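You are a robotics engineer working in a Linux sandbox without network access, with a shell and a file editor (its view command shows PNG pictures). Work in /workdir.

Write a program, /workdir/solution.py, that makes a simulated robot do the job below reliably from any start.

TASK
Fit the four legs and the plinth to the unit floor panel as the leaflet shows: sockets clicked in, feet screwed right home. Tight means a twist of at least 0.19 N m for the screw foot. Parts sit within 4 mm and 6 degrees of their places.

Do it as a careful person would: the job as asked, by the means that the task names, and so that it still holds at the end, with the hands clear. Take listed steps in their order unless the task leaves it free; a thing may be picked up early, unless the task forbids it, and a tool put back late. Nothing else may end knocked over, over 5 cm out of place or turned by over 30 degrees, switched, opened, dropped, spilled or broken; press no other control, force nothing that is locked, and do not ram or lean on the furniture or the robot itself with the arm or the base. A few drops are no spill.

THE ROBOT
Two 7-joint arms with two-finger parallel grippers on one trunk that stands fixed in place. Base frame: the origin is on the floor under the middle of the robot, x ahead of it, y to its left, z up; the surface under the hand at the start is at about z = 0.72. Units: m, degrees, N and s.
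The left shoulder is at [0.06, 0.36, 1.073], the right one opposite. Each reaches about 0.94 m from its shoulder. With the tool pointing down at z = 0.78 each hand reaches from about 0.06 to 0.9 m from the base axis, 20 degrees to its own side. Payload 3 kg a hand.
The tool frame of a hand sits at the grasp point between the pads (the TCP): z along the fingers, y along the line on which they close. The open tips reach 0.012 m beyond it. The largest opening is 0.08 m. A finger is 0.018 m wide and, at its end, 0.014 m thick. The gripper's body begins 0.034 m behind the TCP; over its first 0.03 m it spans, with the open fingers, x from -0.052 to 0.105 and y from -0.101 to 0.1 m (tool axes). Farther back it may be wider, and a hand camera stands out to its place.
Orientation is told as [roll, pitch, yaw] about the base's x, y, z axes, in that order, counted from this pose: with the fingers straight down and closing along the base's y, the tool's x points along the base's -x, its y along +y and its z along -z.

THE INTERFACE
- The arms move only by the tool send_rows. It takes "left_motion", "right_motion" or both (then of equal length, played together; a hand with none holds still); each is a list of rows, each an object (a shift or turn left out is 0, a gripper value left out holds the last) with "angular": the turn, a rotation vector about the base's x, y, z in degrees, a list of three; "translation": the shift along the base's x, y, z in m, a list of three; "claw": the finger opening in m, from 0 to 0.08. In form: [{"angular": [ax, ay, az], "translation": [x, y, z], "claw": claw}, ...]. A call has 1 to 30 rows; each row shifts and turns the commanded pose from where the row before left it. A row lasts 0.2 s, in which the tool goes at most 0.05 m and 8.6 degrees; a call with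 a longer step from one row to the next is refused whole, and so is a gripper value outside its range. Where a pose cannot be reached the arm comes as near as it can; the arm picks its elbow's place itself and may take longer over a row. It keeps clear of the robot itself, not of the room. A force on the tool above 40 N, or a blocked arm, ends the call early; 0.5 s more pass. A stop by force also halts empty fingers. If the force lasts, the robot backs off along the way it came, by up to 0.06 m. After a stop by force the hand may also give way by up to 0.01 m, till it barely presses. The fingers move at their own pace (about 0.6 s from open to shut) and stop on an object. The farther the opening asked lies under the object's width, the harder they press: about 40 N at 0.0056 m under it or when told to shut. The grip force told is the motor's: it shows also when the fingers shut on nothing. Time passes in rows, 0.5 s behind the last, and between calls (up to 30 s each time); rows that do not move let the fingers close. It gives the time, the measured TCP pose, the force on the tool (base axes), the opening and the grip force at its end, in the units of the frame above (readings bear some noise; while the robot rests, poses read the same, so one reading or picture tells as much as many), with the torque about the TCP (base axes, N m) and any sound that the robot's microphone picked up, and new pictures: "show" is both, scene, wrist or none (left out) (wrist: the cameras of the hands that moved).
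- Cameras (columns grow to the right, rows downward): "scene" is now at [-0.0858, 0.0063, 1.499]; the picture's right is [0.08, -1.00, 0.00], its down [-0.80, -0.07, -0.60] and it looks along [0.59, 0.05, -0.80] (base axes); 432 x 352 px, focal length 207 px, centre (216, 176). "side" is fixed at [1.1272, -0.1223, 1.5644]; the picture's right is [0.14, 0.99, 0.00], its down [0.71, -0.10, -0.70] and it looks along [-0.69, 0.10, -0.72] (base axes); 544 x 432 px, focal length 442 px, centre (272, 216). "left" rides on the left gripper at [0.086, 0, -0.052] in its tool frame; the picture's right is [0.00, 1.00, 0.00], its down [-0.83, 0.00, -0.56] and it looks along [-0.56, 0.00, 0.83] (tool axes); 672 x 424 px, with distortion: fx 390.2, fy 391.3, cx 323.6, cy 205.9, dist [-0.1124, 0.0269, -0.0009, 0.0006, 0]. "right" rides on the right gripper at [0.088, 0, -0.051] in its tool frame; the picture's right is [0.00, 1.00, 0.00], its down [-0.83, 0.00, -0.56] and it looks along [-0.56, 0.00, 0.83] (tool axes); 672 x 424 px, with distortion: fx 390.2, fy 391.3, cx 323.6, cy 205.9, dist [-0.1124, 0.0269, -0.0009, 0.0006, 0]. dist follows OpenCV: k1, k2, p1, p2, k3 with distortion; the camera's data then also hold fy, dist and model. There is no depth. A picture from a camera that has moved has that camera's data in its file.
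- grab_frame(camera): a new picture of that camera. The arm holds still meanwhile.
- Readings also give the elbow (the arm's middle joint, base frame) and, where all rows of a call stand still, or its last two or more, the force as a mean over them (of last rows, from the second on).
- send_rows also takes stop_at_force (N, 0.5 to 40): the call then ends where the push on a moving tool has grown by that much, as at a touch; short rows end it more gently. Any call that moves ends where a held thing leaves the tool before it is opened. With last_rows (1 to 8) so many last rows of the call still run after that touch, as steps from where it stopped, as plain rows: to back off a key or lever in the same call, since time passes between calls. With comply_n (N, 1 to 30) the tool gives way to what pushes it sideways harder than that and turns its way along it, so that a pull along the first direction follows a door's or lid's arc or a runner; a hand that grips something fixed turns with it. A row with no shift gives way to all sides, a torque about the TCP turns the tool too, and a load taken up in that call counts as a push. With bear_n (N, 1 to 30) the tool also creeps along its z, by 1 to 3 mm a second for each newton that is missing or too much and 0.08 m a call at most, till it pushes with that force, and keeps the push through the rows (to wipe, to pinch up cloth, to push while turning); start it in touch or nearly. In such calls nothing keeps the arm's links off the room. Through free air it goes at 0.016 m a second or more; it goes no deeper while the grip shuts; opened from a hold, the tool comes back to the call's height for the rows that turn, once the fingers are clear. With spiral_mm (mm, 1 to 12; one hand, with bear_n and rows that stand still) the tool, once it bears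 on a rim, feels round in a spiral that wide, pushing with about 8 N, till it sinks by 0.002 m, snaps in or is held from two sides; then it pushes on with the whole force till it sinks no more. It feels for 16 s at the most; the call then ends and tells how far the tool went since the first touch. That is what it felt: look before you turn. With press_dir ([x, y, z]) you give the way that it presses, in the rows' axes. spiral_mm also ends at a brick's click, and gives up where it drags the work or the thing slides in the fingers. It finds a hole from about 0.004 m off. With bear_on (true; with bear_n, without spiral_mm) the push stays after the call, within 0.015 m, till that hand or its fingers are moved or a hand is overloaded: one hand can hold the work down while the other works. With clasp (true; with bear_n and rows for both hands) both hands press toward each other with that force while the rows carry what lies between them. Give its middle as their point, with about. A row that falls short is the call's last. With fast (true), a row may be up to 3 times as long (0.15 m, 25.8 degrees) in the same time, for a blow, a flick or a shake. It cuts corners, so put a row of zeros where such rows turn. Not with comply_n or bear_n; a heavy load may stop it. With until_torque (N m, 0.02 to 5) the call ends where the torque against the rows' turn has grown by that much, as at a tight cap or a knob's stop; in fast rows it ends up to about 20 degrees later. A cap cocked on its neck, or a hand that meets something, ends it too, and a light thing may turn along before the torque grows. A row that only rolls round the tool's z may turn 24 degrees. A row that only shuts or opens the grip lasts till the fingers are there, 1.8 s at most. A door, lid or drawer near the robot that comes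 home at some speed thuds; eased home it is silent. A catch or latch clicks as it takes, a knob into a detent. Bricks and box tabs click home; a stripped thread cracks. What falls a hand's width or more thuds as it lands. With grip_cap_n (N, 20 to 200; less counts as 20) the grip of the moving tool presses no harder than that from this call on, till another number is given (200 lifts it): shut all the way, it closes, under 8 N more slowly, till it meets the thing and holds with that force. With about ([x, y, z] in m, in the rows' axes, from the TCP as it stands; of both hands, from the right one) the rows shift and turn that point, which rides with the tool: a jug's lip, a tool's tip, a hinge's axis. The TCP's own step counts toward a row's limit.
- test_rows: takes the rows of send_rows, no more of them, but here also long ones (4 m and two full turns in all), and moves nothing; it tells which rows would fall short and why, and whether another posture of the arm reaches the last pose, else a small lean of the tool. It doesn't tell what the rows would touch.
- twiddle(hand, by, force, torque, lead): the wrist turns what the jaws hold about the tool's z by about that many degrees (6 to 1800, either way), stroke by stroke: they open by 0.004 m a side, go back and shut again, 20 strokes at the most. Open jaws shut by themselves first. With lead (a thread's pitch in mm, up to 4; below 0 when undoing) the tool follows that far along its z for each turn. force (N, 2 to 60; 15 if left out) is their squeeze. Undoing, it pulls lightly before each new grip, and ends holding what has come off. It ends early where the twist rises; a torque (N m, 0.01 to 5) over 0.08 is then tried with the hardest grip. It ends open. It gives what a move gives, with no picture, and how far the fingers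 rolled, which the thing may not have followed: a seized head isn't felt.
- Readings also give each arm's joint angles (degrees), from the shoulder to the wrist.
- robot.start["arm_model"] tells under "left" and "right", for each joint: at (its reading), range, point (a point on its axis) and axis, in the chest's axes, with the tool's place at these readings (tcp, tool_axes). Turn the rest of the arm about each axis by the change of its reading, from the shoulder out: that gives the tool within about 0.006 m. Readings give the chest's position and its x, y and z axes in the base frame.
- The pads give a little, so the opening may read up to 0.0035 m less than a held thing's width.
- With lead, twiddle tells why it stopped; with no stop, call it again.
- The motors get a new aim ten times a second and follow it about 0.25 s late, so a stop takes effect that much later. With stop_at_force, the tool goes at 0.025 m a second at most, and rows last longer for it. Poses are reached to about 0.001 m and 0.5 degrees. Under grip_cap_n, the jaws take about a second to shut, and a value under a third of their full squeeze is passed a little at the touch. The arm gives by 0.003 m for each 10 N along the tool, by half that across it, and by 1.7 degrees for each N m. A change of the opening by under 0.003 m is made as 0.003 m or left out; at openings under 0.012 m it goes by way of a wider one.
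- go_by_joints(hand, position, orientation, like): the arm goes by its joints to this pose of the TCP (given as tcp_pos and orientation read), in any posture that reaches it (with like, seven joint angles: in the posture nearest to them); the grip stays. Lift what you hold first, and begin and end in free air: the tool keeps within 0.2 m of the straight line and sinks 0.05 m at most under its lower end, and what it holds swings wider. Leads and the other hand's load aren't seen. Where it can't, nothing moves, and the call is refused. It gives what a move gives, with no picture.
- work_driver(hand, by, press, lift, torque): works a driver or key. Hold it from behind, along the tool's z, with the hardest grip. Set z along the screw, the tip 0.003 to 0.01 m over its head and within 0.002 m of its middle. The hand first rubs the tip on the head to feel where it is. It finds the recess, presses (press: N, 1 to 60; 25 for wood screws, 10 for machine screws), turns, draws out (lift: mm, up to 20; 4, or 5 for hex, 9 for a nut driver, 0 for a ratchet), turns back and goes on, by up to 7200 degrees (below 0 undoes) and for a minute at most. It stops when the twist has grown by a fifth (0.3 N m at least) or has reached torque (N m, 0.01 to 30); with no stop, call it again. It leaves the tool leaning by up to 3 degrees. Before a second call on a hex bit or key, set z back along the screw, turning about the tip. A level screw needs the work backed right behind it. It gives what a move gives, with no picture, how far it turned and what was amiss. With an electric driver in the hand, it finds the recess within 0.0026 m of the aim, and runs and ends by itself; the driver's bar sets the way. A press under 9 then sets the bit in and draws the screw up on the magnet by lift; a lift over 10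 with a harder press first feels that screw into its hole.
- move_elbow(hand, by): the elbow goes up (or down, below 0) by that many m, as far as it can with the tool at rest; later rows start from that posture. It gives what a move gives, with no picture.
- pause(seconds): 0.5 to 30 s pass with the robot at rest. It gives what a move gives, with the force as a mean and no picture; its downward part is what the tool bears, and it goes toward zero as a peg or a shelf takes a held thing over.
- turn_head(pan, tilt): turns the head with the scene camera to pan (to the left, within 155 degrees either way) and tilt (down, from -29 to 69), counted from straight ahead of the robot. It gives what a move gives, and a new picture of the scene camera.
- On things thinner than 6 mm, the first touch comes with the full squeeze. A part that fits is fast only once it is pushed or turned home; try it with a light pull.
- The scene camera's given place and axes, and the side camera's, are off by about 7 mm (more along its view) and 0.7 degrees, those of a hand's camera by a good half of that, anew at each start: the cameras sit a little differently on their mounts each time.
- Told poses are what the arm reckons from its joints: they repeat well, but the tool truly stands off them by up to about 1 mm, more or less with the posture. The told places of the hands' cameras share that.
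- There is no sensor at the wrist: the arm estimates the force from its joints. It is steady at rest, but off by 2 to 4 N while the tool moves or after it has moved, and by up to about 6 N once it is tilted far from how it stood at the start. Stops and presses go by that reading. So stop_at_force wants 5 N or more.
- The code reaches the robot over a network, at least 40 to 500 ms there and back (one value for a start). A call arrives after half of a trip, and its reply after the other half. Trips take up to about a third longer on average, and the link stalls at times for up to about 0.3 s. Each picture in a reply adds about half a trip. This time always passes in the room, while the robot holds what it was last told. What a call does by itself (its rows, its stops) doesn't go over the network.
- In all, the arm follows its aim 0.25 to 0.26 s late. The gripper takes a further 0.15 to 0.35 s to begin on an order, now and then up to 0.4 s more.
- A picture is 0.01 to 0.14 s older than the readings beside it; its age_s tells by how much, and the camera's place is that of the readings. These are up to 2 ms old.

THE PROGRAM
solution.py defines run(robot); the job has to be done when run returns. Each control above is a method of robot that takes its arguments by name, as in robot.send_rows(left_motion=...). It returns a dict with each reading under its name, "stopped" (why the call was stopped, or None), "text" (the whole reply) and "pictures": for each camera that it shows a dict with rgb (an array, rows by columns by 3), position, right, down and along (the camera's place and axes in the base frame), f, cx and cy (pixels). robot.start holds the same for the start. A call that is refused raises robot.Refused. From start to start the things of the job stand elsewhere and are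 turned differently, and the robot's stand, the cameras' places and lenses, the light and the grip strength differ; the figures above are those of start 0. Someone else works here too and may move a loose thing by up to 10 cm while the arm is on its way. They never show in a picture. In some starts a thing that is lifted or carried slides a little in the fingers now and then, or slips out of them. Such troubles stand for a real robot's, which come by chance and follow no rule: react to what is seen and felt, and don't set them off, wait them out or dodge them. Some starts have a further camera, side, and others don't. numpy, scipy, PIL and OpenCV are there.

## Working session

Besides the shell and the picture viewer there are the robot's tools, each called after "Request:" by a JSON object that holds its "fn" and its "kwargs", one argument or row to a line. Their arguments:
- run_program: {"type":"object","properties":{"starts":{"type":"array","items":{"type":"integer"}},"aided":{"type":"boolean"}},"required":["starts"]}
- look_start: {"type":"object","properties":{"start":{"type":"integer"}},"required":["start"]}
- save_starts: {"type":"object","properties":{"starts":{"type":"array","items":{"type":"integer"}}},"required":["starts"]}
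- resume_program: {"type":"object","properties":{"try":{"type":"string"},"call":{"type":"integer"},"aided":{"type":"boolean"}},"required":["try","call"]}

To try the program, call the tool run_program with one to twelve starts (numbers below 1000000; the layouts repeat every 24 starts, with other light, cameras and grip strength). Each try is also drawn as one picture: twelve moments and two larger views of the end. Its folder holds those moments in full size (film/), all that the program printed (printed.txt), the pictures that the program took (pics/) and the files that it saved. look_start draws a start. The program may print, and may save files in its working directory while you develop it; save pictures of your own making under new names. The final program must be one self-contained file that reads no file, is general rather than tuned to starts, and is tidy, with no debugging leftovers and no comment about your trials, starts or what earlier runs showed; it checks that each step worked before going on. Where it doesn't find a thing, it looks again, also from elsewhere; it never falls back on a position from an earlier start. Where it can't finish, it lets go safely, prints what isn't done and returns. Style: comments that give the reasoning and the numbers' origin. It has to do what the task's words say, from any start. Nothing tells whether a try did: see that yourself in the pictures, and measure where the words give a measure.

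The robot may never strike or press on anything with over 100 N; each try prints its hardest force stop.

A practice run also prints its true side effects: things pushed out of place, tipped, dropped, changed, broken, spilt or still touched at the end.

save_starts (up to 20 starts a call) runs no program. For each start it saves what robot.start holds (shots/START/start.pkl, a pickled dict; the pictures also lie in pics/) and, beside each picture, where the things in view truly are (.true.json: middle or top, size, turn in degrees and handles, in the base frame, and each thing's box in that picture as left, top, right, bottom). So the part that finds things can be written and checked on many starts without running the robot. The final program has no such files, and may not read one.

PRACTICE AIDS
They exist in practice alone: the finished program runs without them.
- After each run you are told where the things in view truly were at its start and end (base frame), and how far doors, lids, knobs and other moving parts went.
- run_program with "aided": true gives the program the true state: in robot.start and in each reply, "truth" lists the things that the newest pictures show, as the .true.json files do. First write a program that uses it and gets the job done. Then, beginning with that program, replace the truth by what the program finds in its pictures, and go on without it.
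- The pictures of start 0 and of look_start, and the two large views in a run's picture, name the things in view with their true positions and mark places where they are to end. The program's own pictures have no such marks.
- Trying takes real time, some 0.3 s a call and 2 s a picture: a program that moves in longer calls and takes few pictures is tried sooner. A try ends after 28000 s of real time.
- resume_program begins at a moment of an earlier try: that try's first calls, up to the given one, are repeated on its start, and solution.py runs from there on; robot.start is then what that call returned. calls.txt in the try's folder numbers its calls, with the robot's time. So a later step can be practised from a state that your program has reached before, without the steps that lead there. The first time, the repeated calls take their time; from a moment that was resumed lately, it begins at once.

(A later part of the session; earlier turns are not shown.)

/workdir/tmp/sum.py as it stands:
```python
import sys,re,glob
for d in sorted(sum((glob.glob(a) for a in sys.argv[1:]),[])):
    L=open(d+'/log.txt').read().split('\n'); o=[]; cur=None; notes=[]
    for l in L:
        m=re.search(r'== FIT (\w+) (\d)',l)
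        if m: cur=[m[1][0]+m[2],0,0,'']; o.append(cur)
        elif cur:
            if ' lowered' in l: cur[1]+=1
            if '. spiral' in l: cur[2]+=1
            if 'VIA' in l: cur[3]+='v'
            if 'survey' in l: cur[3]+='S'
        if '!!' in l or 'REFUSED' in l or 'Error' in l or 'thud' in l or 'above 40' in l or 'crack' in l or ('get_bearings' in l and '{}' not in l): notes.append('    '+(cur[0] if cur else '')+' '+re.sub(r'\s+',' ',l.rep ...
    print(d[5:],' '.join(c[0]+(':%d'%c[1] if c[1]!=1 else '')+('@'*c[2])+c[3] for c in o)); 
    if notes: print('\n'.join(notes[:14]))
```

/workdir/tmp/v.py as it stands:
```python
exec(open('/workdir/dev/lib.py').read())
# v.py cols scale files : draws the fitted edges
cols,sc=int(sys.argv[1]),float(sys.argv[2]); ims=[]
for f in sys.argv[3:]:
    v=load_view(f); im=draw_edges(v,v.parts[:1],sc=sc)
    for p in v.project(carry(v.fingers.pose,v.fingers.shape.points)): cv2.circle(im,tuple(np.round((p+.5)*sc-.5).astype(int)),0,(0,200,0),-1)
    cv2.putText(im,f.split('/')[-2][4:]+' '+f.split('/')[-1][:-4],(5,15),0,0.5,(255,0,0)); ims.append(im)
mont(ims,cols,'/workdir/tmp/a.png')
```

Request:
{"fn": "run_program", "kwargs": {
  "starts": [24,9,26,27,28,29,30,31,32,34,35,36]
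}}

```text
start 24: the program ran to its end; ended at 1173 s after 589 calls; force stops 0; side effects: none; picture: runs/020_start24/film.png
truly, at the start (base frame, m): leg tube middle [0.341, -0.226, 0.791], turned 156.0 degrees; leg tube middle [0.458, -0.248, 0.791], turned -90.0 degrees; leg tube middle [0.533, -0.248, 0.791], turned -90.0 degrees; leg tube middle [0.608, -0.248, 0.791], turned -90.0 degrees; plinth clip middle [0.633, 0.425, 0.745], turned 141.0 degrees; plinth clip middle [0.632, 0.304, 0.745], turned -172.0 degrees; plinth board middle [0.488, -0.401, 0.804], turned -90.0 degrees; leg socket middle [0.327, 0.504, 0.749], turned 123.0 degrees; screw foot middle [0.358, -0.325, 0.762], turned -90.0 degrees; leg socket middle [0.378, 0.332, 0.757], turned -90.0 degrees; screw foot middle [0.44, -0.325, 0.762], turned -90.0 degrees; leg socket middle [0.488, 0.427, 0.757], turned -90.0 degrees; screw foot middle [0.522, -0.325, 0.762], turned -90.0 degrees; leg socket middle [0.488, 0.332, 0.757], turned -90.0 degrees; screw foot middle [0.666, -0.314, 0.738], turned 0.0 degrees; unit floor panel middle [0.473, 0.037, 0.744], turned -90.0 degrees
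truly, at the end (base frame, m): leg tube middle [0.555, 0.223, 0.814], turned -179.0 degrees; leg tube middle [0.391, -0.118, 0.814], turned -90.0 degrees; leg tube middle [0.391, 0.222, 0.814], turned -89.0 degrees; leg tube middle [0.555, -0.118, 0.814], turned -91.0 degrees; plinth clip middle [0.391, -0.128, 0.793], turned -90.0 degrees; plinth clip middle [0.555, -0.128, 0.793], turned -91.0 degrees; plinth board middle [0.474, -0.163, 0.822], turned -90.0 degrees; leg socket middle [0.391, 0.222, 0.763], turned 90.0 degrees; screw foot middle [0.555, 0.223, 0.867], turned -46.0 degrees; leg socket middle [0.555, 0.222, 0.762], turned -90.0 degrees; screw foot middle [0.555, -0.118, 0.867], turned -57.0 degrees; leg socket middle [0.391, -0.118, 0.762], turned -90.0 degrees; screw foot middle [0.391, 0.222, 0.867], turned -23.0 degrees; leg socket middle [0.555, -0.118, 0.762], turned -90.0 degrees; screw foot middle [0.391, -0.118, 0.867], turned 165.0 degrees
truly, parts that move: vice handle turns from 0 (shut) to 5040 (open) degrees: 1440 at the start, 1440 to 1440 on the way, 1440 at the end
fitted 15 calls 589 t 1173 real 1667 cpu 62

start 9: the program ran to its end; ended at 1520 s after 746 calls; force stops 0; side effects: none; picture: runs/020_start9/film.png
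truly, at the start (base frame, m): leg tube middle [0.533, -0.098, 0.791], turned -90.0 degrees; leg tube middle [0.608, -0.098, 0.791], turned -90.0 degrees; leg tube middle [0.683, -0.098, 0.791], turned -90.0 degrees; leg tube middle [0.873, -0.061, 0.734], turned -139.0 degrees; plinth clip middle [0.804, 0.632, 0.738], turned -41.0 degrees; plinth clip middle [0.752, 0.498, 0.745], turned -93.0 degrees; plinth board middle [0.638, -0.252, 0.804], turned -90.0 degrees; leg socket middle [0.528, 0.577, 0.757], turned -90.0 degrees; screw foot middle [0.462, -0.128, 0.76], turned -48.0 degrees; leg socket middle [0.528, 0.482, 0.757], turned -90.0 degrees; screw foot middle [0.59, -0.175, 0.762], turned -90.0 degrees; leg socket middle [0.708, 0.593, 0.755], turned 153.0 degrees; screw foot middle [0.672, -0.175, 0.762], turned -90.0 degrees; leg socket middle [0.638, 0.482, 0.757], turned -90.0 degrees; screw foot middle [0.754, -0.175, 0.762], turned -90.0 degrees; unit floor panel middle [0.623, 0.187, 0.744], turned -90.0 degrees
truly, at the end (base frame, m): leg tube middle [0.541, 0.372, 0.814], turned -89.0 degrees; leg tube middle [0.705, 0.372, 0.814], turned -91.0 degrees; leg tube middle [0.706, 0.032, 0.815], turned -91.0 degrees; leg tube middle [0.541, 0.032, 0.814], turned -90.0 degrees; plinth clip middle [0.541, 0.023, 0.793], turned -91.0 degrees; plinth clip middle [0.705, 0.023, 0.794], turned -93.0 degrees; plinth board middle [0.622, -0.012, 0.822], turned -90.0 degrees; leg socket middle [0.705, 0.372, 0.762], turned -90.0 degrees; screw foot middle [0.705, 0.372, 0.867], turned -52.0 degrees; leg socket middle [0.541, 0.032, 0.763], turned -90.0 degrees; screw foot middle [0.541, 0.372, 0.867], turned -18.0 degrees; leg socket middle [0.541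, 0.372, 0.763], turned 90.0 degrees; screw foot middle [0.541, 0.032, 0.867], turned -71.0 degrees; leg socket middle [0.705, 0.032, 0.763], turned -90.0 degrees; screw foot middle [0.706, 0.032, 0.868], turned -60.0 degrees
truly, parts that move: vice handle turns from 0 (shut) to 5040 (open) degrees: 1440 at the start, 1440 to 1440 on the way, 1440 at the end
fitted 15 calls 746 t 1520 real 2360 cpu 82

start 26: the program ran to its end; ended at 1254 s after 579 calls; force stops 1, the hardest at 40 N; side effects: none; picture: runs/020_start26/film.png
truly, at the start (base frame, m): leg tube middle [0.492, -0.172, 0.791], turned 79.0 degrees; leg tube middle [0.608, -0.198, 0.791], turned -90.0 degrees; leg tube middle [0.683, -0.198, 0.791], turned -90.0 degrees; leg tube middle [0.871, -0.159, 0.734], turned 2.0 degrees; plinth clip middle [0.808, 0.482, 0.742], turned 153.0 degrees; plinth clip middle [0.773, 0.364, 0.745], turned -67.0 degrees; plinth board middle [0.638, -0.352, 0.804], turned -90.0 degrees; leg socket middle [0.528, 0.477, 0.757], turned -90.0 degrees; screw foot middle [0.508, -0.275, 0.762], turned -90.0 degrees; leg socket middle [0.528, 0.382, 0.757], turned -90.0 degrees; screw foot middle [0.59, -0.275, 0.762], turned -90.0 degrees; leg socket middle [0.638, 0.477, 0.757], turned -90.0 degrees; screw foot middle [0.672, -0.275, 0.762], turned -90.0 degrees; leg socket middle [0.638, 0.382, 0.757], turned -90.0 degrees; screw foot middle [0.763, -0.226, 0.758], turned 146.0 degrees; unit floor panel middle [0.623, 0.087, 0.744], turned -90.0 degrees
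truly, at the end (base frame, m): leg tube middle [0.706, 0.272, 0.814], turned 91.0 degrees; leg tube middle [0.706, -0.069, 0.814], turned -90.0 degrees; leg tube middle [0.541, 0.272, 0.814], turned 2.0 degrees; leg tube middle [0.541, -0.068, 0.814], turned -179.0 degrees; plinth clip middle [0.542, -0.078, 0.793], turned -90.0 degrees; plinth clip middle [0.706, -0.079, 0.793], turned -90.0 degrees; plinth board middle [0.622, -0.114, 0.822], turned -90.0 degrees; leg socket middle [0.705, 0.272, 0.763], turned -90.0 degrees; screw foot middle [0.706, 0.272, 0.867], turned -55.0 degrees; leg socket middle [0.541, 0.272, 0.762], turned -90.0 degrees; screw foot middle [0.541, -0.068, 0.867], turned -62.0 degrees; leg socket middle [0.706, -0.068, 0.763], turned -90.0 degrees; screw foot middle [0.706, -0.069, 0.867], turned -64.0 degrees; leg socket middle [0.541, -0.068, 0.763], turned -90.0 degrees; screw foot middle [0.541, 0.272, 0.867], turned 132.0 degrees
truly, parts that move: vice handle turns from 0 (shut) to 5040 (open) degrees: 1440 at the start, 1440 to 1440 on the way, 1440 at the end
fitted 15 calls 579 t 1254 real 1810 cpu 76

start 27: the program ran to its end; ended at 1101 s after 547 calls; force stops 0; side effects: none; picture: runs/020_start27/film.png
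truly, at the start (base frame, m): leg tube middle [0.316, -0.234, 0.791], turned 178.0 degrees; leg tube middle [0.458, -0.248, 0.791], turned -90.0 degrees; leg tube middle [0.533, -0.248, 0.791], turned -90.0 degrees; leg tube middle [0.608, -0.248, 0.791], turned -90.0 degrees; plinth clip middle [0.619, 0.501, 0.74], turned -23.0 degrees; plinth clip middle [0.649, 0.371, 0.745], turned 32.0 degrees; plinth board middle [0.488, -0.401, 0.804], turned -90.0 degrees; leg socket middle [0.328, 0.493, 0.748], turned 152.0 degrees; screw foot middle [0.315, -0.291, 0.76], turned -90.0 degrees; leg socket middle [0.378, 0.332, 0.757], turned -90.0 degrees; screw foot middle [0.44, -0.325, 0.762], turned -90.0 degrees; leg socket middle [0.498, 0.509, 0.74], turned -92.0 degrees; screw foot middle [0.522, -0.325, 0.762], turned -90.0 degrees; leg socket middle [0.488, 0.332, 0.757], turned -90.0 degrees; screw foot middle [0.604, -0.325, 0.762], turned -90.0 degrees; unit floor panel middle [0.473, 0.037, 0.744], turned -90.0 degrees
truly, at the end (base frame, m): leg tube middle [0.555, 0.222, 0.814], turned -178.0 degrees; leg tube middle [0.392, -0.118, 0.814], turned -91.0 degrees; leg tube middle [0.557, -0.118, 0.815], turned -89.0 degrees; leg tube middle [0.391, 0.221, 0.814], turned -90.0 degrees; plinth clip middle [0.391, -0.128, 0.793], turned -91.0 degrees; plinth clip middle [0.556, -0.128, 0.794], turned -91.0 degrees; plinth board middle [0.474, -0.163, 0.822], turned -90.0 degrees; leg socket middle [0.391, 0.222, 0.762], turned 90.0 degrees; screw foot middle [0.556, 0.222, 0.867], turned -100.0 degrees; leg socket middle [0.555, 0.222, 0.763], turned -90.0 degrees; screw foot middle [0.391, -0.118, 0.867], turned -24.0 degrees; leg socket middle [0.556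, -0.118, 0.763], turned 90.0 degrees; screw foot middle [0.557, -0.118, 0.868], turned -74.0 degrees; leg socket middle [0.392, -0.118, 0.763], turned -90.0 degrees; screw foot middle [0.391, 0.221, 0.867], turned -41.0 degrees
truly, parts that move: vice handle turns from 0 (shut) to 5040 (open) degrees: 1440 at the start, 1440 to 1440 on the way, 1440 at the end
fitted 15 calls 547 t 1101 real 1522 cpu 60

start 28: the program ran to its end; ended at 1114 s after 589 calls; force stops 0; side effects: none; picture: runs/020_start28/film.png
truly, at the start (base frame, m): leg tube middle [0.461, -0.151, 0.791], turned -114.0 degrees; leg tube middle [0.608, -0.148, 0.791], turned -90.0 degrees; leg tube middle [0.683, -0.148, 0.791], turned -90.0 degrees; leg tube middle [0.758, -0.148, 0.791], turned -90.0 degrees; plinth clip middle [0.745, 0.607, 0.737], turned -173.0 degrees; plinth clip middle [0.785, 0.441, 0.745], turned -101.0 degrees; plinth board middle [0.638, -0.301, 0.804], turned -90.0 degrees; leg socket middle [0.528, 0.527, 0.757], turned -90.0 degrees; screw foot middle [0.508, -0.225, 0.762], turned -90.0 degrees; leg socket middle [0.528, 0.432, 0.757], turned -90.0 degrees; screw foot middle [0.59, -0.225, 0.762], turned -90.0 degrees; leg socket middle [0.638, 0.527, 0.757], turned -90.0 degrees; screw foot middle [0.672, -0.225, 0.762], turned -90.0 degrees; leg socket middle [0.638, 0.432, 0.757], turned -90.0 degrees; screw foot middle [0.906, -0.217, 0.745], turned -109.0 degrees; unit floor panel middle [0.623, 0.137, 0.744], turned -90.0 degrees
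truly, at the end (base frame, m): leg tube middle [0.706, 0.321, 0.814], turned -1.0 degrees; leg tube middle [0.542, 0.322, 0.814], turned -91.0 degrees; leg tube middle [0.705, -0.019, 0.814], turned -91.0 degrees; leg tube middle [0.541, -0.018, 0.814], turned -92.0 degrees; plinth clip middle [0.541, -0.028, 0.793], turned -91.0 degrees; plinth clip middle [0.705, -0.028, 0.793], turned -91.0 degrees; plinth board middle [0.624, -0.062, 0.822], turned -90.0 degrees; leg socket middle [0.706, 0.321, 0.762], turned -90.0 degrees; screw foot middle [0.706, 0.321, 0.867], turned -38.0 degrees; leg socket middle [0.542, 0.322, 0.762], turned -90.0 degrees; screw foot middle [0.542, 0.322, 0.867], turned -50.0 degrees; leg socket middle [0.541, -0.018, 0.762], turned -90.0 degrees; screw foot middle [0.705, -0.019, 0.867], turned -60.0 degrees; leg socket middle [0.705, -0.019, 0.762], turned -90.0 degrees; screw foot middle [0.541, -0.018, 0.867], turned 47.0 degrees
truly, parts that move: vice handle turns from 0 (shut) to 5040 (open) degrees: 1440 at the start, 1440 to 1440 on the way, 1440 at the end
fitted 15 calls 589 t 1114 real 1555 cpu 63

start 29: the program ran to its end; ended at 1470 s after 602 calls; force stops 2, the hardest at 40 N; side effects: none; picture: runs/020_start29/film.png
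truly, at the start (base frame, m): leg tube middle [0.482, -0.18, 0.791], turned 97.0 degrees; leg tube middle [0.608, -0.198, 0.791], turned -90.0 degrees; leg tube middle [0.683, -0.198, 0.791], turned -90.0 degrees; leg tube middle [0.758, -0.198, 0.791], turned -90.0 degrees; plinth clip middle [0.76, 0.507, 0.745], turned -135.0 degrees; plinth clip middle [0.763, 0.371, 0.745], turned 176.0 degrees; plinth board middle [0.638, -0.352, 0.804], turned -90.0 degrees; leg socket middle [0.463, 0.514, 0.749], turned -67.0 degrees; screw foot middle [0.485, -0.237, 0.76], turned -1.0 degrees; leg socket middle [0.528, 0.382, 0.757], turned -90.0 degrees; screw foot middle [0.59, -0.275, 0.762], turned -90.0 degrees; leg socket middle [0.606, 0.574, 0.745], turned -104.0 degrees; screw foot middle [0.672, -0.275, 0.762], turned -90.0 degrees; leg socket middle [0.638, 0.382, 0.757], turned -90.0 degrees; screw foot middle [0.754, -0.275, 0.762], turned -90.0 degrees; unit floor panel middle [0.623, 0.087, 0.744], turned -90.0 degrees
truly, at the end (base frame, m): leg tube middle [0.329, 0.154, 0.791], turned 99.0 degrees; leg tube middle [0.456, 0.139, 0.791], turned -89.0 degrees; leg tube middle [0.531, 0.141, 0.791], turned -89.0 degrees; leg tube middle [0.703, 0.131, 0.734], turned -27.0 degrees; plinth clip middle [0.591, 0.848, 0.745], turned -133.0 degrees; plinth clip middle [0.597, 0.711, 0.745], turned 177.0 degrees; plinth board middle [0.49, -0.013, 0.804], turned -89.0 degrees; leg socket middle [0.541, 0.599, 0.763], turned -90.0 degrees; screw foot middle [0.334, 0.097, 0.76], turned 1.0 degrees; leg socket middle [0.377, 0.259, 0.77], turned -90.0 degrees; screw foot middle [0.44, 0.062, 0.762], turned -89.0 degrees; leg socket middle [0.462, 0.429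, 0.777], turned 121.0 degrees; screw foot middle [0.522, 0.064, 0.762], turned -89.0 degrees; leg socket middle [0.774, 0.135, 0.74], turned 92.0 degrees; screw foot middle [0.603, 0.066, 0.762], turned -90.0 degrees; unit floor panel middle [0.459, 0.414, 0.748], turned -90.0 degrees
truly, parts that move: vice handle turns from 0 (shut) to 5040 (open) degrees: 1440 at the start, 1440 to 1440 on the way, 1440 at the end
fitted 3 calls 602 t 1470 real 2874 cpu 104

start 30: the program ran to its end; ended at 1079 s after 602 calls; force stops 0; side effects: none; picture: runs/020_start30/film.png
truly, at the start (base frame, m): leg tube middle [0.633, -0.148, 0.791], turned -90.0 degrees; leg tube middle [0.708, -0.148, 0.791], turned -90.0 degrees; leg tube middle [0.783, -0.148, 0.791], turned -90.0 degrees; leg tube middle [0.858, -0.148, 0.791], turned -90.0 degrees; plinth clip middle [0.817, 0.571, 0.745], turned 18.0 degrees; plinth clip middle [0.84, 0.422, 0.745], turned -26.0 degrees; plinth board middle [0.738, -0.302, 0.804], turned -90.0 degrees; leg socket middle [0.628, 0.527, 0.757], turned -90.0 degrees; screw foot middle [0.608, -0.225, 0.762], turned -90.0 degrees; leg socket middle [0.628, 0.432, 0.757], turned -90.0 degrees; screw foot middle [0.562, -0.148, 0.76], turned -68.0 degrees; leg socket middle [0.727, 0.609, 0.74], turned 92.0 degrees; screw foot middle [0.772, -0.225, 0.762], turned -90.0 degrees; leg socket middle [0.738, 0.432, 0.757], turned -90.0 degrees; screw foot middle [0.89, -0.226, 0.761], turned -6.0 degrees; unit floor panel middle [0.723, 0.137, 0.744], turned -90.0 degrees
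truly, at the end (base frame, m): leg tube middle [0.806, 0.322, 0.814], turned -91.0 degrees; leg tube middle [0.642, 0.323, 0.814], turned -89.0 degrees; leg tube middle [0.805, -0.018, 0.815], turned -91.0 degrees; leg tube middle [0.641, -0.017, 0.814], turned -91.0 degrees; plinth clip middle [0.64, -0.027, 0.793], turned -91.0 degrees; plinth clip middle [0.805, -0.028, 0.794], turned -92.0 degrees; plinth board middle [0.722, -0.063, 0.822], turned -90.0 degrees; leg socket middle [0.806, 0.322, 0.762], turned -90.0 degrees; screw foot middle [0.642, 0.323, 0.867], turned -54.0 degrees; leg socket middle [0.642, 0.322, 0.762], turned -90.0 degrees; screw foot middle [0.806, 0.322, 0.867], turned -109.0 degrees; leg socket middle [0.805, -0.018, 0.763], turned -90.0 degrees; screw foot middle [0.806, -0.018, 0.868], turned -23.0 degrees; leg socket middle [0.641, -0.018, 0.762], turned -90.0 degrees; screw foot middle [0.641, -0.017, 0.867], turned -43.0 degrees
truly, parts that move: vice handle turns from 0 (shut) to 5040 (open) degrees: 1440 at the start, 1440 to 1440 on the way, 1440 at the end
fitted 15 calls 602 t 1079 real 1529 cpu 57

start 31: the program ran to its end; ended at 1303 s after 624 calls; force stops 0; side effects: none; picture: runs/020_start31/film.png
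truly, at the start (base frame, m): leg tube middle [0.433, -0.098, 0.791], turned -90.0 degrees; leg tube middle [0.508, -0.098, 0.791], turned -90.0 degrees; leg tube middle [0.376, -0.088, 0.791], turned 117.0 degrees; leg tube middle [0.79, -0.047, 0.734], turned 100.0 degrees; plinth clip middle [0.675, 0.575, 0.745], turned 136.0 degrees; plinth clip middle [0.679, 0.499, 0.745], turned -85.0 degrees; plinth board middle [0.538, -0.252, 0.804], turned -90.0 degrees; leg socket middle [0.39, 0.675, 0.745], turned 104.0 degrees; screw foot middle [0.408, -0.175, 0.762], turned -90.0 degrees; leg socket middle [0.428, 0.482, 0.757], turned -90.0 degrees; screw foot middle [0.49, -0.175, 0.762], turned -90.0 degrees; leg socket middle [0.538, 0.577, 0.757], turned -90.0 degrees; screw foot middle [0.582, -0.096, 0.76], turned 157.0 degrees; leg socket middle [0.538, 0.482, 0.757], turned -90.0 degrees; screw foot middle [0.654, -0.175, 0.762], turned -90.0 degrees; unit floor panel middle [0.523, 0.187, 0.744], turned -90.0 degrees
truly, at the end (base frame, m): leg tube middle [0.441, 0.372, 0.814], turned 1.0 degrees; leg tube middle [0.606, 0.032, 0.814], turned -90.0 degrees; leg tube middle [0.605, 0.372, 0.814], turned 180.0 degrees; leg tube middle [0.442, -0.027, 0.777], turned 0.0 degrees; plinth clip middle [0.675, 0.575, 0.745], turned 136.0 degrees; plinth clip middle [0.679, 0.499, 0.745], turned -85.0 degrees; plinth board middle [0.538, -0.252, 0.804], turned -90.0 degrees; leg socket middle [0.441, 0.372, 0.762], turned -90.0 degrees; screw foot middle [0.408, -0.175, 0.762], turned -90.0 degrees; leg socket middle [0.605, 0.372, 0.762], turned -90.0 degrees; screw foot middle [0.49, -0.175, 0.762], turned -90.0 degrees; leg socket middle [0.441, 0.032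, 0.763], turned -90.0 degrees; screw foot middle [0.582, -0.096, 0.76], turned 157.0 degrees; leg socket middle [0.605, 0.032, 0.762], turned -90.0 degrees; screw foot middle [0.654, -0.175, 0.762], turned -90.0 degrees
truly, parts that move: vice handle turns from 0 (shut) to 5040 (open) degrees: 1440 at the start, 1440 to 1440 on the way, 1440 at the end
fitted 7 calls 624 t 1303 real 1673 cpu 241

start 32: the program ran to its end; ended at 638 s after 356 calls; force stops 0; side effects: legs tube0 on the floor; legs foot0 on the floor; picture: runs/020_start32/film.png
truly, at the start (base frame, m): leg tube middle [0.463, -0.209, 0.791], turned -89.0 degrees; leg tube middle [0.879, -0.178, 0.734], turned 84.0 degrees; leg tube middle [0.683, -0.198, 0.791], turned -90.0 degrees; leg tube middle [0.758, -0.198, 0.791], turned -90.0 degrees; plinth clip middle [0.789, 0.491, 0.745], turned -129.0 degrees; plinth clip middle [0.725, 0.369, 0.745], turned 64.0 degrees; plinth board middle [0.638, -0.351, 0.804], turned -90.0 degrees; leg socket middle [0.523, 0.567, 0.745], turned 98.0 degrees; screw foot middle [0.471, -0.278, 0.761], turned 92.0 degrees; leg socket middle [0.528, 0.382, 0.757], turned -90.0 degrees; screw foot middle [0.59, -0.275, 0.762], turned -90.0 degrees; leg socket middle [0.682, 0.531, 0.75], turned 13.0 degrees; screw foot middle [0.672, -0.275, 0.762], turned -90.0 degrees; leg socket middle [0.638, 0.382, 0.757], turned -90.0 degrees; screw foot middle [0.754, -0.275, 0.762], turned -90.0 degrees; unit floor panel middle [0.623, 0.087, 0.744], turned -90.0 degrees
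truly, at the end (base frame, m): leg tube middle [0.519, 0.472, 0.014], turned 35.0 degrees; leg tube middle [0.879, -0.178, 0.734], turned 84.0 degrees; leg tube middle [0.67, 0.122, 0.791], turned -97.0 degrees; leg tube middle [0.743, 0.113, 0.791], turned -95.0 degrees; plinth clip middle [0.828, 0.761, 0.745], turned -143.0 degrees; plinth clip middle [0.755, 0.676, 0.745], turned 67.0 degrees; plinth board middle [0.61, -0.028, 0.804], turned -95.0 degrees; leg socket middle [0.585, 0.66, 0.763], turned 85.0 degrees; screw foot middle [0.282, 0.973, 0.019], turned -50.0 degrees; leg socket middle [0.62, 0.096, 0.774], turned 119.0 degrees; screw foot middle [0.568, 0.051, 0.762], turned -80.0 degrees; leg socket middle [0.7, 0.565, 0.764], turned -82.0 degrees; screw foot middle [0.653, 0.046, 0.762], turned -100.0 degrees; leg socket middle [0.749, 0.229, 0.774], turned -82.0 degrees; screw foot middle [0.732, 0.037, 0.762], turned -95.0 degrees
truly, parts that move: vice handle turns from 0 (shut) to 5040 (open) degrees: 1440 at the start, 1440 to 1440 on the way, 1440 at the end
fitted 3 calls 356 t 638 real 918 cpu 73

start 34: the program ran to its end; ended at 1083 s after 592 calls; force stops 0; side effects: none; picture: runs/020_start34/film.png
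truly, at the start (base frame, m): leg tube middle [0.533, -0.198, 0.791], turned -90.0 degrees; leg tube middle [0.489, -0.179, 0.791], turned -83.0 degrees; leg tube middle [0.683, -0.198, 0.791], turned -90.0 degrees; leg tube middle [0.758, -0.198, 0.791], turned -90.0 degrees; plinth clip middle [0.746, 0.477, 0.745], turned -90.0 degrees; plinth clip middle [0.799, 0.343, 0.745], turned 2.0 degrees; plinth board middle [0.638, -0.352, 0.804], turned -90.0 degrees; leg socket middle [0.528, 0.477, 0.757], turned -90.0 degrees; screw foot middle [0.466, -0.249, 0.76], turned -87.0 degrees; leg socket middle [0.528, 0.382, 0.757], turned -90.0 degrees; screw foot middle [0.59, -0.275, 0.762], turned -90.0 degrees; leg socket middle [0.638, 0.477, 0.757], turned -90.0 degrees; screw foot middle [0.672, -0.275, 0.762], turned -90.0 degrees; leg socket middle [0.638, 0.382, 0.757], turned -90.0 degrees; screw foot middle [0.754, -0.275, 0.762], turned -90.0 degrees; unit floor panel middle [0.623, 0.087, 0.744], turned -90.0 degrees
truly, at the end (base frame, m): leg tube middle [0.542, 0.272, 0.814], turned -89.0 degrees; leg tube middle [0.706, 0.271, 0.814], turned -89.0 degrees; leg tube middle [0.541, -0.068, 0.814], turned -90.0 degrees; leg tube middle [0.705, -0.068, 0.814], turned -90.0 degrees; plinth clip middle [0.705, -0.078, 0.793], turned -91.0 degrees; plinth clip middle [0.541, -0.078, 0.793], turned -91.0 degrees; plinth board middle [0.622, -0.114, 0.822], turned -90.0 degrees; leg socket middle [0.542, 0.272, 0.762], turned -90.0 degrees; screw foot middle [0.706, 0.271, 0.867], turned 8.0 degrees; leg socket middle [0.706, 0.271, 0.762], turned -90.0 degrees; screw foot middle [0.541, -0.068, 0.867], turned -58.0 degrees; leg socket middle [0.705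, -0.069, 0.762], turned -90.0 degrees; screw foot middle [0.705, -0.068, 0.867], turned -56.0 degrees; leg socket middle [0.541, -0.068, 0.762], turned -90.0 degrees; screw foot middle [0.542, 0.272, 0.867], turned 27.0 degrees
truly, parts that move: vice handle turns from 0 (shut) to 5040 (open) degrees: 1440 at the start, 1440 to 1440 on the way, 1440 at the end
fitted 15 calls 592 t 1083 real 1604 cpu 60

start 35: the program ran to its end; ended at 1016 s after 534 calls; force stops 0; side effects: none; picture: runs/020_start35/film.png
truly, at the start (base frame, m): leg tube middle [0.333, -0.198, 0.791], turned -90.0 degrees; leg tube middle [0.408, -0.198, 0.791], turned -90.0 degrees; leg tube middle [0.483, -0.198, 0.791], turned -90.0 degrees; leg tube middle [0.691, -0.261, 0.734], turned -168.0 degrees; plinth clip middle [0.595, 0.487, 0.745], turned 46.0 degrees; plinth clip middle [0.591, 0.405, 0.745], turned -13.0 degrees; plinth board middle [0.438, -0.352, 0.804], turned -90.0 degrees; leg socket middle [0.328, 0.477, 0.757], turned -90.0 degrees; screw foot middle [0.308, -0.275, 0.762], turned -90.0 degrees; leg socket middle [0.328, 0.382, 0.757], turned -90.0 degrees; screw foot middle [0.39, -0.275, 0.762], turned -90.0 degrees; leg socket middle [0.421, 0.547, 0.748], turned 179.0 degrees; screw foot middle [0.472, -0.275, 0.762], turned -90.0 degrees; leg socket middle [0.438, 0.382, 0.757], turned -90.0 degrees; screw foot middle [0.554, -0.275, 0.762], turned -90.0 degrees; pink cloth middle [0.629, -0.507, 0.741], its own corners [[0.527, -0.556, 0.721], [0.635, -0.53, 0.721], [0.772, -0.432, 0.721], [0.611, -0.572, 0.725]], 26% lying open
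truly, at the end (base frame, m): leg tube middle [0.505, -0.069, 0.814], turned -91.0 degrees; leg tube middle [0.341, 0.272, 0.814], turned -89.0 degrees; leg tube middle [0.505, 0.271, 0.814], turned -91.0 degrees; leg tube middle [0.341, -0.069, 0.814], turned -89.0 degrees; plinth clip middle [0.341, -0.078, 0.793], turned -91.0 degrees; plinth clip middle [0.505, -0.078, 0.793], turned -91.0 degrees; plinth board middle [0.424, -0.113, 0.822], turned -90.0 degrees; leg socket middle [0.341, 0.272, 0.762], turned 90.0 degrees; screw foot middle [0.505, 0.271, 0.867], turned -28.0 degrees; leg socket middle [0.505, 0.271, 0.763], turned -90.0 degrees; screw foot middle [0.341, -0.069, 0.867], turned -97.0 degrees; leg socket middle [0.341, -0.068, 0.763], turned 90.0 degrees; screw foot middle [0.505, -0.069, 0.867], turned -62.0 degrees; leg socket middle [0.505, -0.069, 0.762], turned -90.0 degrees; screw foot middle [0.341, 0.272, 0.867], turned -30.0 degrees
truly, parts that move: vice handle turns from 0 (shut) to 5040 (open) degrees: 1440 at the start, 1440 to 1440 on the way, 1440 at the end
fitted 15 calls 534 t 1016 real 1537 cpu 61

start 36: the program ran to its end; ended at 1316 s after 620 calls; force stops 0; side effects: none; picture: runs/020_start36/film.png
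truly, at the start (base frame, m): leg tube middle [0.483, -0.198, 0.791], turned -90.0 degrees; leg tube middle [0.409, -0.209, 0.791], turned 22.0 degrees; leg tube middle [0.633, -0.198, 0.791], turned -90.0 degrees; leg tube middle [0.852, -0.125, 0.734], turned -95.0 degrees; plinth clip middle [0.696, 0.477, 0.745], turned -90.0 degrees; plinth clip middle [0.692, 0.403, 0.745], turned -90.0 degrees; plinth board middle [0.588, -0.352, 0.804], turned -90.0 degrees; leg socket middle [0.478, 0.477, 0.757], turned -90.0 degrees; screw foot middle [0.458, -0.275, 0.762], turned -90.0 degrees; leg socket middle [0.478, 0.382, 0.757], turned -90.0 degrees; screw foot middle [0.54, -0.275, 0.762], turned -90.0 degrees; leg socket middle [0.624, 0.559, 0.74], turned -98.0 degrees; screw foot middle [0.622, -0.275, 0.762], turned -90.0 degrees; leg socket middle [0.588, 0.382, 0.757], turned -90.0 degrees; screw foot middle [0.826, -0.225, 0.745], turned -130.0 degrees; unit floor panel middle [0.573, 0.087, 0.744], turned -90.0 degrees
truly, at the end (base frame, m): leg tube middle [0.491, 0.272, 0.814], turned -91.0 degrees; leg tube middle [0.655, 0.272, 0.814], turned 92.0 degrees; leg tube middle [0.656, -0.068, 0.814], turned -91.0 degrees; leg tube middle [0.492, -0.068, 0.814], turned -180.0 degrees; plinth clip middle [0.656, -0.077, 0.793], turned -91.0 degrees; plinth clip middle [0.492, -0.078, 0.793], turned -91.0 degrees; plinth board middle [0.573, -0.113, 0.822], turned -90.0 degrees; leg socket middle [0.655, 0.272, 0.763], turned -90.0 degrees; screw foot middle [0.655, 0.272, 0.868], turned -29.0 degrees; leg socket middle [0.491, 0.272, 0.762], turned -90.0 degrees; screw foot middle [0.656, -0.068, 0.867], turned -77.0 degrees; leg socket middle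 [0.492, -0.068, 0.763], turned -90.0 degrees; screw foot middle [0.491, 0.272, 0.867], turned -6.0 degrees; leg socket middle [0.656, -0.068, 0.762], turned -90.0 degrees; screw foot middle [0.492, -0.068, 0.867], turned 155.0 degrees
truly, parts that move: vice handle turns from 0 (shut) to 5040 (open) degrees: 1440 at the start, 1440 to 1440 on the way, 1440 at the end
fitted 15 calls 620 t 1315 real 1782 cpu 93
```

```bash
cd /workdir; python3 tmp/sum.py 'runs/020*'; for s in 29 32; do echo == $s; awk '/FIT socket 3/,0' runs/020_start$s/log.txt | head -24 | cut -c1-170; done
```

```text
020_start24 s0@ s1 s2@ s3 t2 t3 t0 t1 c0 c1 f2 f3 f0 f1 p0
    f2  270 573s REFUSED go_by_joints it found no way there; nothing moved
    f2  272 575s REFUSED go_by_joints it found no way there; nothing moved
    f2  274 577s REFUSED go_by_joints it found no way there; nothing moved
    f2  276 578s REFUSED go_by_joints it found no way there; nothing moved
    p0  589 1173s !! All parts are fitted.
020_start26 s0@ s1 s2@ s3@ t2@ t3@ t0@ t1:2v c0:3 c1 f2 f3 f0 f1 p0
    p0  579 1254s !! All parts are fitted.
020_start27 s0@ s1 s2 s3 t2 t3 t0@ t1 c0 c1 f2 f3 f0 f1 p0
    p0  547 1101s !! All parts are fitted.
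020_start28 s0@ s1@ s2 s3 t2 t3@ t0 t1 c0 c1:2 f2 f3 f0 f1:2v p0
    f1  476 908s REFUSED go_by_joints it found no way there; nothing moved
    p0  589 1114s !! All parts are fitted.
020_start29 s0@ s1 s2 s3:37@@@@@@@@@@@@@@@@@@@@@@@@@@@@@@@@@@@@vSSSSSSSS
    s3  159 320s !! the socket slipped in the left hand.
    s3  310 649s !! the socket does not seem to be in its place.
    s3  453 1142s !! the socket does not go in.
    s3  601 1464s !! Stopping: no socket could be fitted.
    s3  602 1470s !! Not fitted: 1 x socket, 4 x tube, 2 x clip, 4 x foot, 1 x plinth.
020_start30 s0:2 s1 s2 s3@ t2 t3 t0 t1 c0 c1 f2 f3 f0 f1 p0
    s0  78 136s !! the socket sits askew in the hand.
    c1  282 528s REFUSED go_by_joints it found no way there; nothing moved
    p0  602 1079s !! All parts are fitted.
020_start31 s0 s1 s2@ s3:2v t2 t3:2@@ t0@ t1:12vvvvvv
    t1  294 593s !! the tube does not seem to be in its place.
    t1  359 739s !! the tube does not seem to be in its place.
    t1  425 876s !! the tube does not seem to be in its place.
    t1  491 1013s !! the tube does not seem to be in its place.
    t1  557 1153s !! the tube does not seem to be in its place.
    t1  623 1297s !! the tube does not seem to be in its place.
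    t1  623 1297s !! Stopping: no tube could be fitted.
    t1  624 1303s !! Not fitted: 1 x tube, 2 x clip, 4 x foot, 1 x plinth.
020_start32 s0 s1 s2 s3:2v
    s3  160 292s . go_by_joints ['heard: thud']
    s3  162 294s . send_rows ['heard: thud, thud']
    s3  177 313s !! the socket did not click.
    s3  181 327s . go_by_joints ['heard: pop, thud']
    s3  200 364s !! something is in the way of the socket.
    s3  217 394s !! something is in the way of the socket.
    s3  234 424s !! something is in the way of the socket.
    s3  251 453s !! something is in the way of the socket.
    s3  268 482s !! something is in the way of the socket.
    s3  285 512s !! something is in the way of the socket.
    s3  302 541s !! something is in the way of the socket.
    s3  319 571s !! something is in the way of the socket.
    s3  336 600s !! something is in the way of the socket.
    s3  353 630s !! something is in the way of the socket.
020_start34 s0@ s1 s2 s3 t2 t3 t0 t1@ c0 c1:3v f2 f3 f0 f1 p0
    p0  592 1083s !! All parts are fitted.
020_start35 s0@ s1@ s2 s3 t2@ t3 t0 t1@ c0 c1 f2 f3 f0 f1 p0
    p0  534 1016s !! All parts are fitted.
020_start36 s0 s1 s2@ s3@ t2@ t3@ t0@ t1:2v c0 c1:2 f2 f3 f0 f1:2v p0
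    p0  620 1315s !! All parts are fitted.
020_start9 s0@ s1 s2 s3 t2@ t3@ t0@ t1:13@@@@@@@@@v c0 c1 f2 f3 f0 f1 p0
    t1  257 510s !! the tube does not seem to be in its place.
    t1  270 534s !! the tube is not where it was.
    t1  354 809s !! the tube is not made out in the hand.
    t1  362 824s . send_rows ['heard: thud']
    p0  746 1520s !! All parts are fitted.
== 29
 125  254s == FIT socket 3 real 414
 125  254s   plan left VIA from [-18.1 485.5  -9.2] tilt 108 tool 33/25 c4.4 w40
 129  263s    come_to socket q0.55 moved [-0.1  0.9  0.4] [-0.2  0.2 -0.2] 
 132  268s    homed True [-0.   0.1 -0.2] [-0.3  0.4  0. ]
 134  273s    taken w40.1
 137  278s    measure socket True q0.65 moved [ 0.1  0.4 -0.4] [0.1 0.2 0.4] 
 139  284s    lowered False [ 0.  -0.7  7.3] [-0.   0.1  0. ]
 151  304s    look_round missing {}
 151  304s   plan left direct from [  81.6 -155.5   10.3] tilt 4 tool 11/15 c3.4 w40
 154  310s    come_to socket q0.72 moved [ 0.1  0.6 -1.8] [-3.9 -1.2  0.1] 
 157  316s    homed True [ 0.6 -0.5  0.6] [-0.1  0.2 -0.2]
 159  320s     . send_rows the held thing left the tool; the commanded pose is now the measured one 
 159  320s !! Trying again: the socket slipped in the left hand.
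 174  346s    look_round missing {}
 174  346s   plan left direct from [  82.7 -155.1   10.7] tilt 1 tool 14/15 c3.1 w40
 179  360s    come_to socket q0.68 moved [-0.6  0.4 -1.4] [ 0.2  0.  -0.1] 
 182  366s    homed True [ 0.1  0.7 -0.3] [-0.3  0.2  0.1]
 184  371s    taken w40.1
 186  374s    measure socket True q0.55 moved [-4.5  0.2  1.2] [ -0.3 -10.8  -0.6] 
 186  374s    sight [-0.2 -0.3  0.3] hold [-0.5  0.3 38. ]
 187  377s     . send_rows the force on the tool changed by as much as was asked; the commanded pose now lies on the row's line, as far a ['heard: pop']
 188  377s    measure socket True q0.59 moved [-1.   0.7  0. ] [-0.4 -2.3  0.4] 
 188  377s    sight [ 0.5 -1.   1.9] hold [-2.4  1.1 38.1]
 191  382s    homed True [-0.2 -0.6  1.7] [-0.2  0.2  0.2]
== 32
 125  227s == FIT socket 3 real 369
 125  227s   plan left VIA from [-99.9 480.1  -8.3] tilt 108 tool 33/25 c4.5 w40
 129  234s    come_to socket q0.61 moved [0.2 1.1 0.3] [-0.5 -0.1 -0.1] 
 132  240s    homed True [-0.3 -0.  -0.7] [-0.2 -0.3 -0. ]
 134  244s    taken w40.0
 137  249s    measure socket True q0.75 moved [0.4 0.4 0.3] [-0.1  0.4 -0.2] 
 139  254s    lowered False [ 0.4 -0.4  6.6] [-0.   0.1  0. ]
 151  274s    look_round missing {}
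 151  274s   plan left direct from [ -81.2 -156.9    9.7] tilt 5 tool 5/0 c2.6 w40
 154  280s    come_to socket q0.72 moved [1.1 2.  0.2] [-4.6 -0.1  0.2] 
 157  285s    homed True [-0.2  1.  -0.2] [-0.3 -0.1  0.2]
 159  290s    taken w39.3
 160  292s     . go_by_joints  ['heard: thud']
 161  292s    measure socket True q0.51 moved [-5.  -0.5  1.2] [ 1.8 -8.2  1.9] 
 161  292s    sight [ 0.3  0.2 -0.1] hold [-8.6 -1.2 36.5]
 162  294s     . send_rows  ['heard: thud, thud']
 163  294s    measure socket True q0.57 moved [-3.3 -0.3  0.1] [-1.2 -7.8  4.9] 
 163  294s    sight [-0.  -0.9  0.9] hold [-14.6  -1.5  36. ]
 166  299s    homed True [ 0.1  1.7 -0.5] [ 0.2 -0.1  0.1]
 167  302s    lowered False [ 0.7 -0.3  6.7] [ 0.2 -0.2 -1. ]
 167  302s    let_in socket True 1 [ 0.8 -0.2  6.7] [ 0.2 -0.2 -1. ]
 177  313s !! Trying again: the socket did not click.
 181  327s     . go_by_joints  ['heard: pop, thud']
 182  327s    measure socket True q0.61 moved [-7.3  0.7 -0.8] [  1.7 -15.2  -4.9] 
```

```bash
cd /workdir; awk '/FIT tube 1/,0' runs/020_start31/log.txt | grep -v homed | head -32 | cut -c1-150; echo; awk '/FIT tube 1/,/FIT clip 0/' runs/020_start9/log.txt | grep -v -e homed -e lowered -e spiral| cut -c1-150
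```

```text
 234  468s == FIT tube 1 real 769
 234  468s   plan right VIA from [ 268.  -233.5  -19.4] tilt 91 tool 6/8 c12.8 w28
 239  496s    come_to tube q0.80 moved [ 0.6  0.1 -0.6] [0.3 0.7 1.5] 
 244  507s    taken w27.3
 248  512s    measure tube True q0.77 moved [0.7 0.6 0. ] [ 0.   1.6 -0.4] 
 250  517s    lowered False [ 0.4 -0.3  5. ] [-0.   0.1  0. ]
 264  540s    look_round missing {}
 264  540s   plan left direct from [-69.5  15.3  13.2] tilt 91 tool 31/60 c7.8 w27
 267  544s    come_to tube q0.76 moved [-0.7 -0.3  0.3] [ 0.  -1.  -0.1] 
 272  554s    taken w25.9
 275  560s    measure tube True q0.62 moved [-16.4   0.3   4.1] [-0.  -6.1  0.3] 
 275  560s    sight [0. 0. 0.] hold [-96.5   0.   51.6]
 277  562s    measure tube True q0.64 moved [0.1 0.1 1.2] [ 0.2  1.3 -0.3] 
 277  562s    sight [-0.1  0.  -0. ] hold [-95.9   0.3  53.9]
 281  573s    lowered False [ 0.5  0.  13. ] [-0.  -0.1  0.1]
 281  573s    let_in tube True 1 [ 0.7 -0.   7. ] [-0.  -0.1  0.1]
 284  578s    confirm tube q0.25 moved [ 0.7  0.8 -0.4] [ 0.2  1.8 -0.2] 
 294  593s    look_round missing {'tube': 1}
 294  593s !! Trying again: the tube does not seem to be in its place.
 304  617s    look_round missing {}
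 304  617s   plan left VIA from [ -80.9 -213.1   23.1] tilt 120 tool 16/15 c13.3 w28
 307  647s    come_to tube q0.78 moved [-0.4  0.1  0.4] [-0.1 -0.4 -0.2] 
 312  656s    taken w28.0
 315  662s    measure tube True q0.79 moved [ 0.3 -0.  -0.7] [-0.1 -0.3  0.3] 
 317  667s    lowered False [0.2 0.2 5.4] [ 0.1 -0.   0. ]
 329  685s    look_round missing {}
 329  685s   plan left direct from [-0.  14.9 13.4] tilt 91 tool 31/60 c7.7 w27
 332  690s    come_to tube q0.75 moved [-0.4 -0.1  0.1] [ 0.1 -0.9  0.2] 
 337  700s    taken w25.9
 340  706s    measure tube True q0.56 moved [-16.7   0.1   3.2] [ 0.4 -6.7  0.1] 
 340  706s    sight [-0.3 -0.  -0. ] hold [-96.5  -0.1  49.4]
 342  708s    measure tube True q0.58 moved [0.1 0.  1. ] [-0.   1.1 -0. ] 

 199  398s == FIT tube 1 real 616
 199  398s   plan right VIA from [ 250.9 -247.1  -19.2] tilt 91 tool 22/23 c14.5 w28
 203  411s    come_to tube q0.81 moved [-0.4 -0.3  0.4] [0.4 1.4 0.2] 
 208  421s    taken w28.1
 211  426s    measure tube True q0.79 moved [ 0.5 -0.8 -0.1] [-0.1  1.5 -0.2] 
 227  457s    look_round missing {}
 227  457s   plan left direct from [-70.4  16.   12.9] tilt 91 tool 31/60 c7.8 w27
 230  461s    come_to tube q0.78 moved [-0.1  0.2  0.4] [ 0.2 -0.8  0. ] 
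 235  471s    taken w25.1
 238  477s    measure tube True q0.57 moved [-17.    0.7   4.4] [-1.1 -6.7  0.6] 
 238  477s    sight [0. 0. 0.] hold [-95.7   0.6  50.9]
 240  480s    measure tube True q0.63 moved [ 0.7 -0.   1.3] [-0.2  1.4 -0.2] 
 240  480s    sight [0. 0. 0.] hold [-94.4   0.8  53.5]
 244  490s    let_in tube True 1 [-0.   0.5  7.5] [ 0.2  0.4 -0. ]
 247  495s    confirm tube q0.25 moved [ 0.4  0.3 -0.5] [-0.5 -3.  -0.7] 
 257  510s    look_round missing {}
 257  510s !! Trying again: the tube does not seem to be in its place.
 267  529s    look_round missing {}
 267  529s   plan left direct from [ -82.5 -223.7   16.8] tilt 45 tool 16/30 c1.3 w27
 270  534s    come_to tube q0.16 moved [1.1 0.3 0.2] [ 0.1 -1.8  1.2] 
 270  534s !! Trying again: the tube is not where it was.
 281  552s    look_round missing {}
 281  552s   plan left direct from [ -81.6 -224.2   15.7] tilt 44 tool 15/30 c1.2 w27
 285  561s    come_to tube q0.10 moved [-1.2  0.2  0.3] [ 0.3  0.9 -0.7] 
 290  571s    taken w28.1
 292  573s    measure tube True q0.24 moved [ -7.   -0.1 -12.5] [  1.6 -24.5  -0.4] 
 292  573s    sight [ 0.8 -0.6  0.2] hold [-68.1  -1.   48.3]
 294  575s    measure tube True q0.32 moved [1.6 0.  2.3] [-0.4  1.4  0. ] 
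 294  575s    sight [ 0. -0. -0.] hold [-65.7  -0.7  51.7]
 300  603s    let_in tube False 1 [-1.1 -0.8 16.2] [-0.4 -0.3  1.1]
 302  608s    measure tube True q0.34 moved [ 0.1 -0.1 -0.4] [-1.  -0.  -0.9] 
 302  608s    sight [ 0.1 -0.4 -0. ] hold [-65.6   0.5  51.2]
 308  636s    let_in tube False 1 [-0.2 -3.8 14.2] [ 1. -0.  1.]
 310  640s    measure tube True q0.23 moved [-0.4  0.  -1.2] [-0.5 -1.4  0.2] 
 310  640s    sight [-0.1 -0.1 -0. ] hold [-66.8   0.6  48.9]
 352  804s    let_in tube False 7 [ 3.3  4.9 15.5] [0.2 0.1 2. ]
 354  809s    measure tube False q0.10 moved [0. 0. 0.] [0. 0. 0.] 
 354  809s !! Trying again: the tube is not made out in the hand.
 358  814s    measure tube False q0.10 moved [0. 0. 0.] [0. 0. 0.] 
 362  824s     . send_rows  ['heard: thud']
 372  839s    look_round missing {}
 372  839s   plan left direct from [ 13.  -15.3  12.2] tilt 90 tool 30/60 c8.1 w27
 375  846s    come_to tube q0.72 moved [-0.1 -1.   0.9] [-0.2  0.4 -0.1] 
 380  856s    taken w25.1
 384  862s    measure tube True q0.56 moved [ 2.4  0.  -1.6] [ 0.1 -0.3  0.5] 
 384  862s    sight [0. 0. 0.] hold [-73.9  -0.5  50.2]
 388  874s    let_in tube True 1 [-0.6 -0.5  2.6] [0.2 0.2 0.4]
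 391  878s    confirm tube q0.68 moved [ 0.2  0.3 -0.6] [ 0.6  0.2 -0.9] 
 391  878s == FIT clip 0 real 1469
```

```bash
cd /workdir; python3 tmp/v.py 2 1 runs/020_start31/v0275_measure.pkl runs/020_start9/v0384_measure.pkl runs/020_start9/v0270_come_to.pkl runs/020_start31/v0267_come_to.pkl
```

```text
(no output)
```

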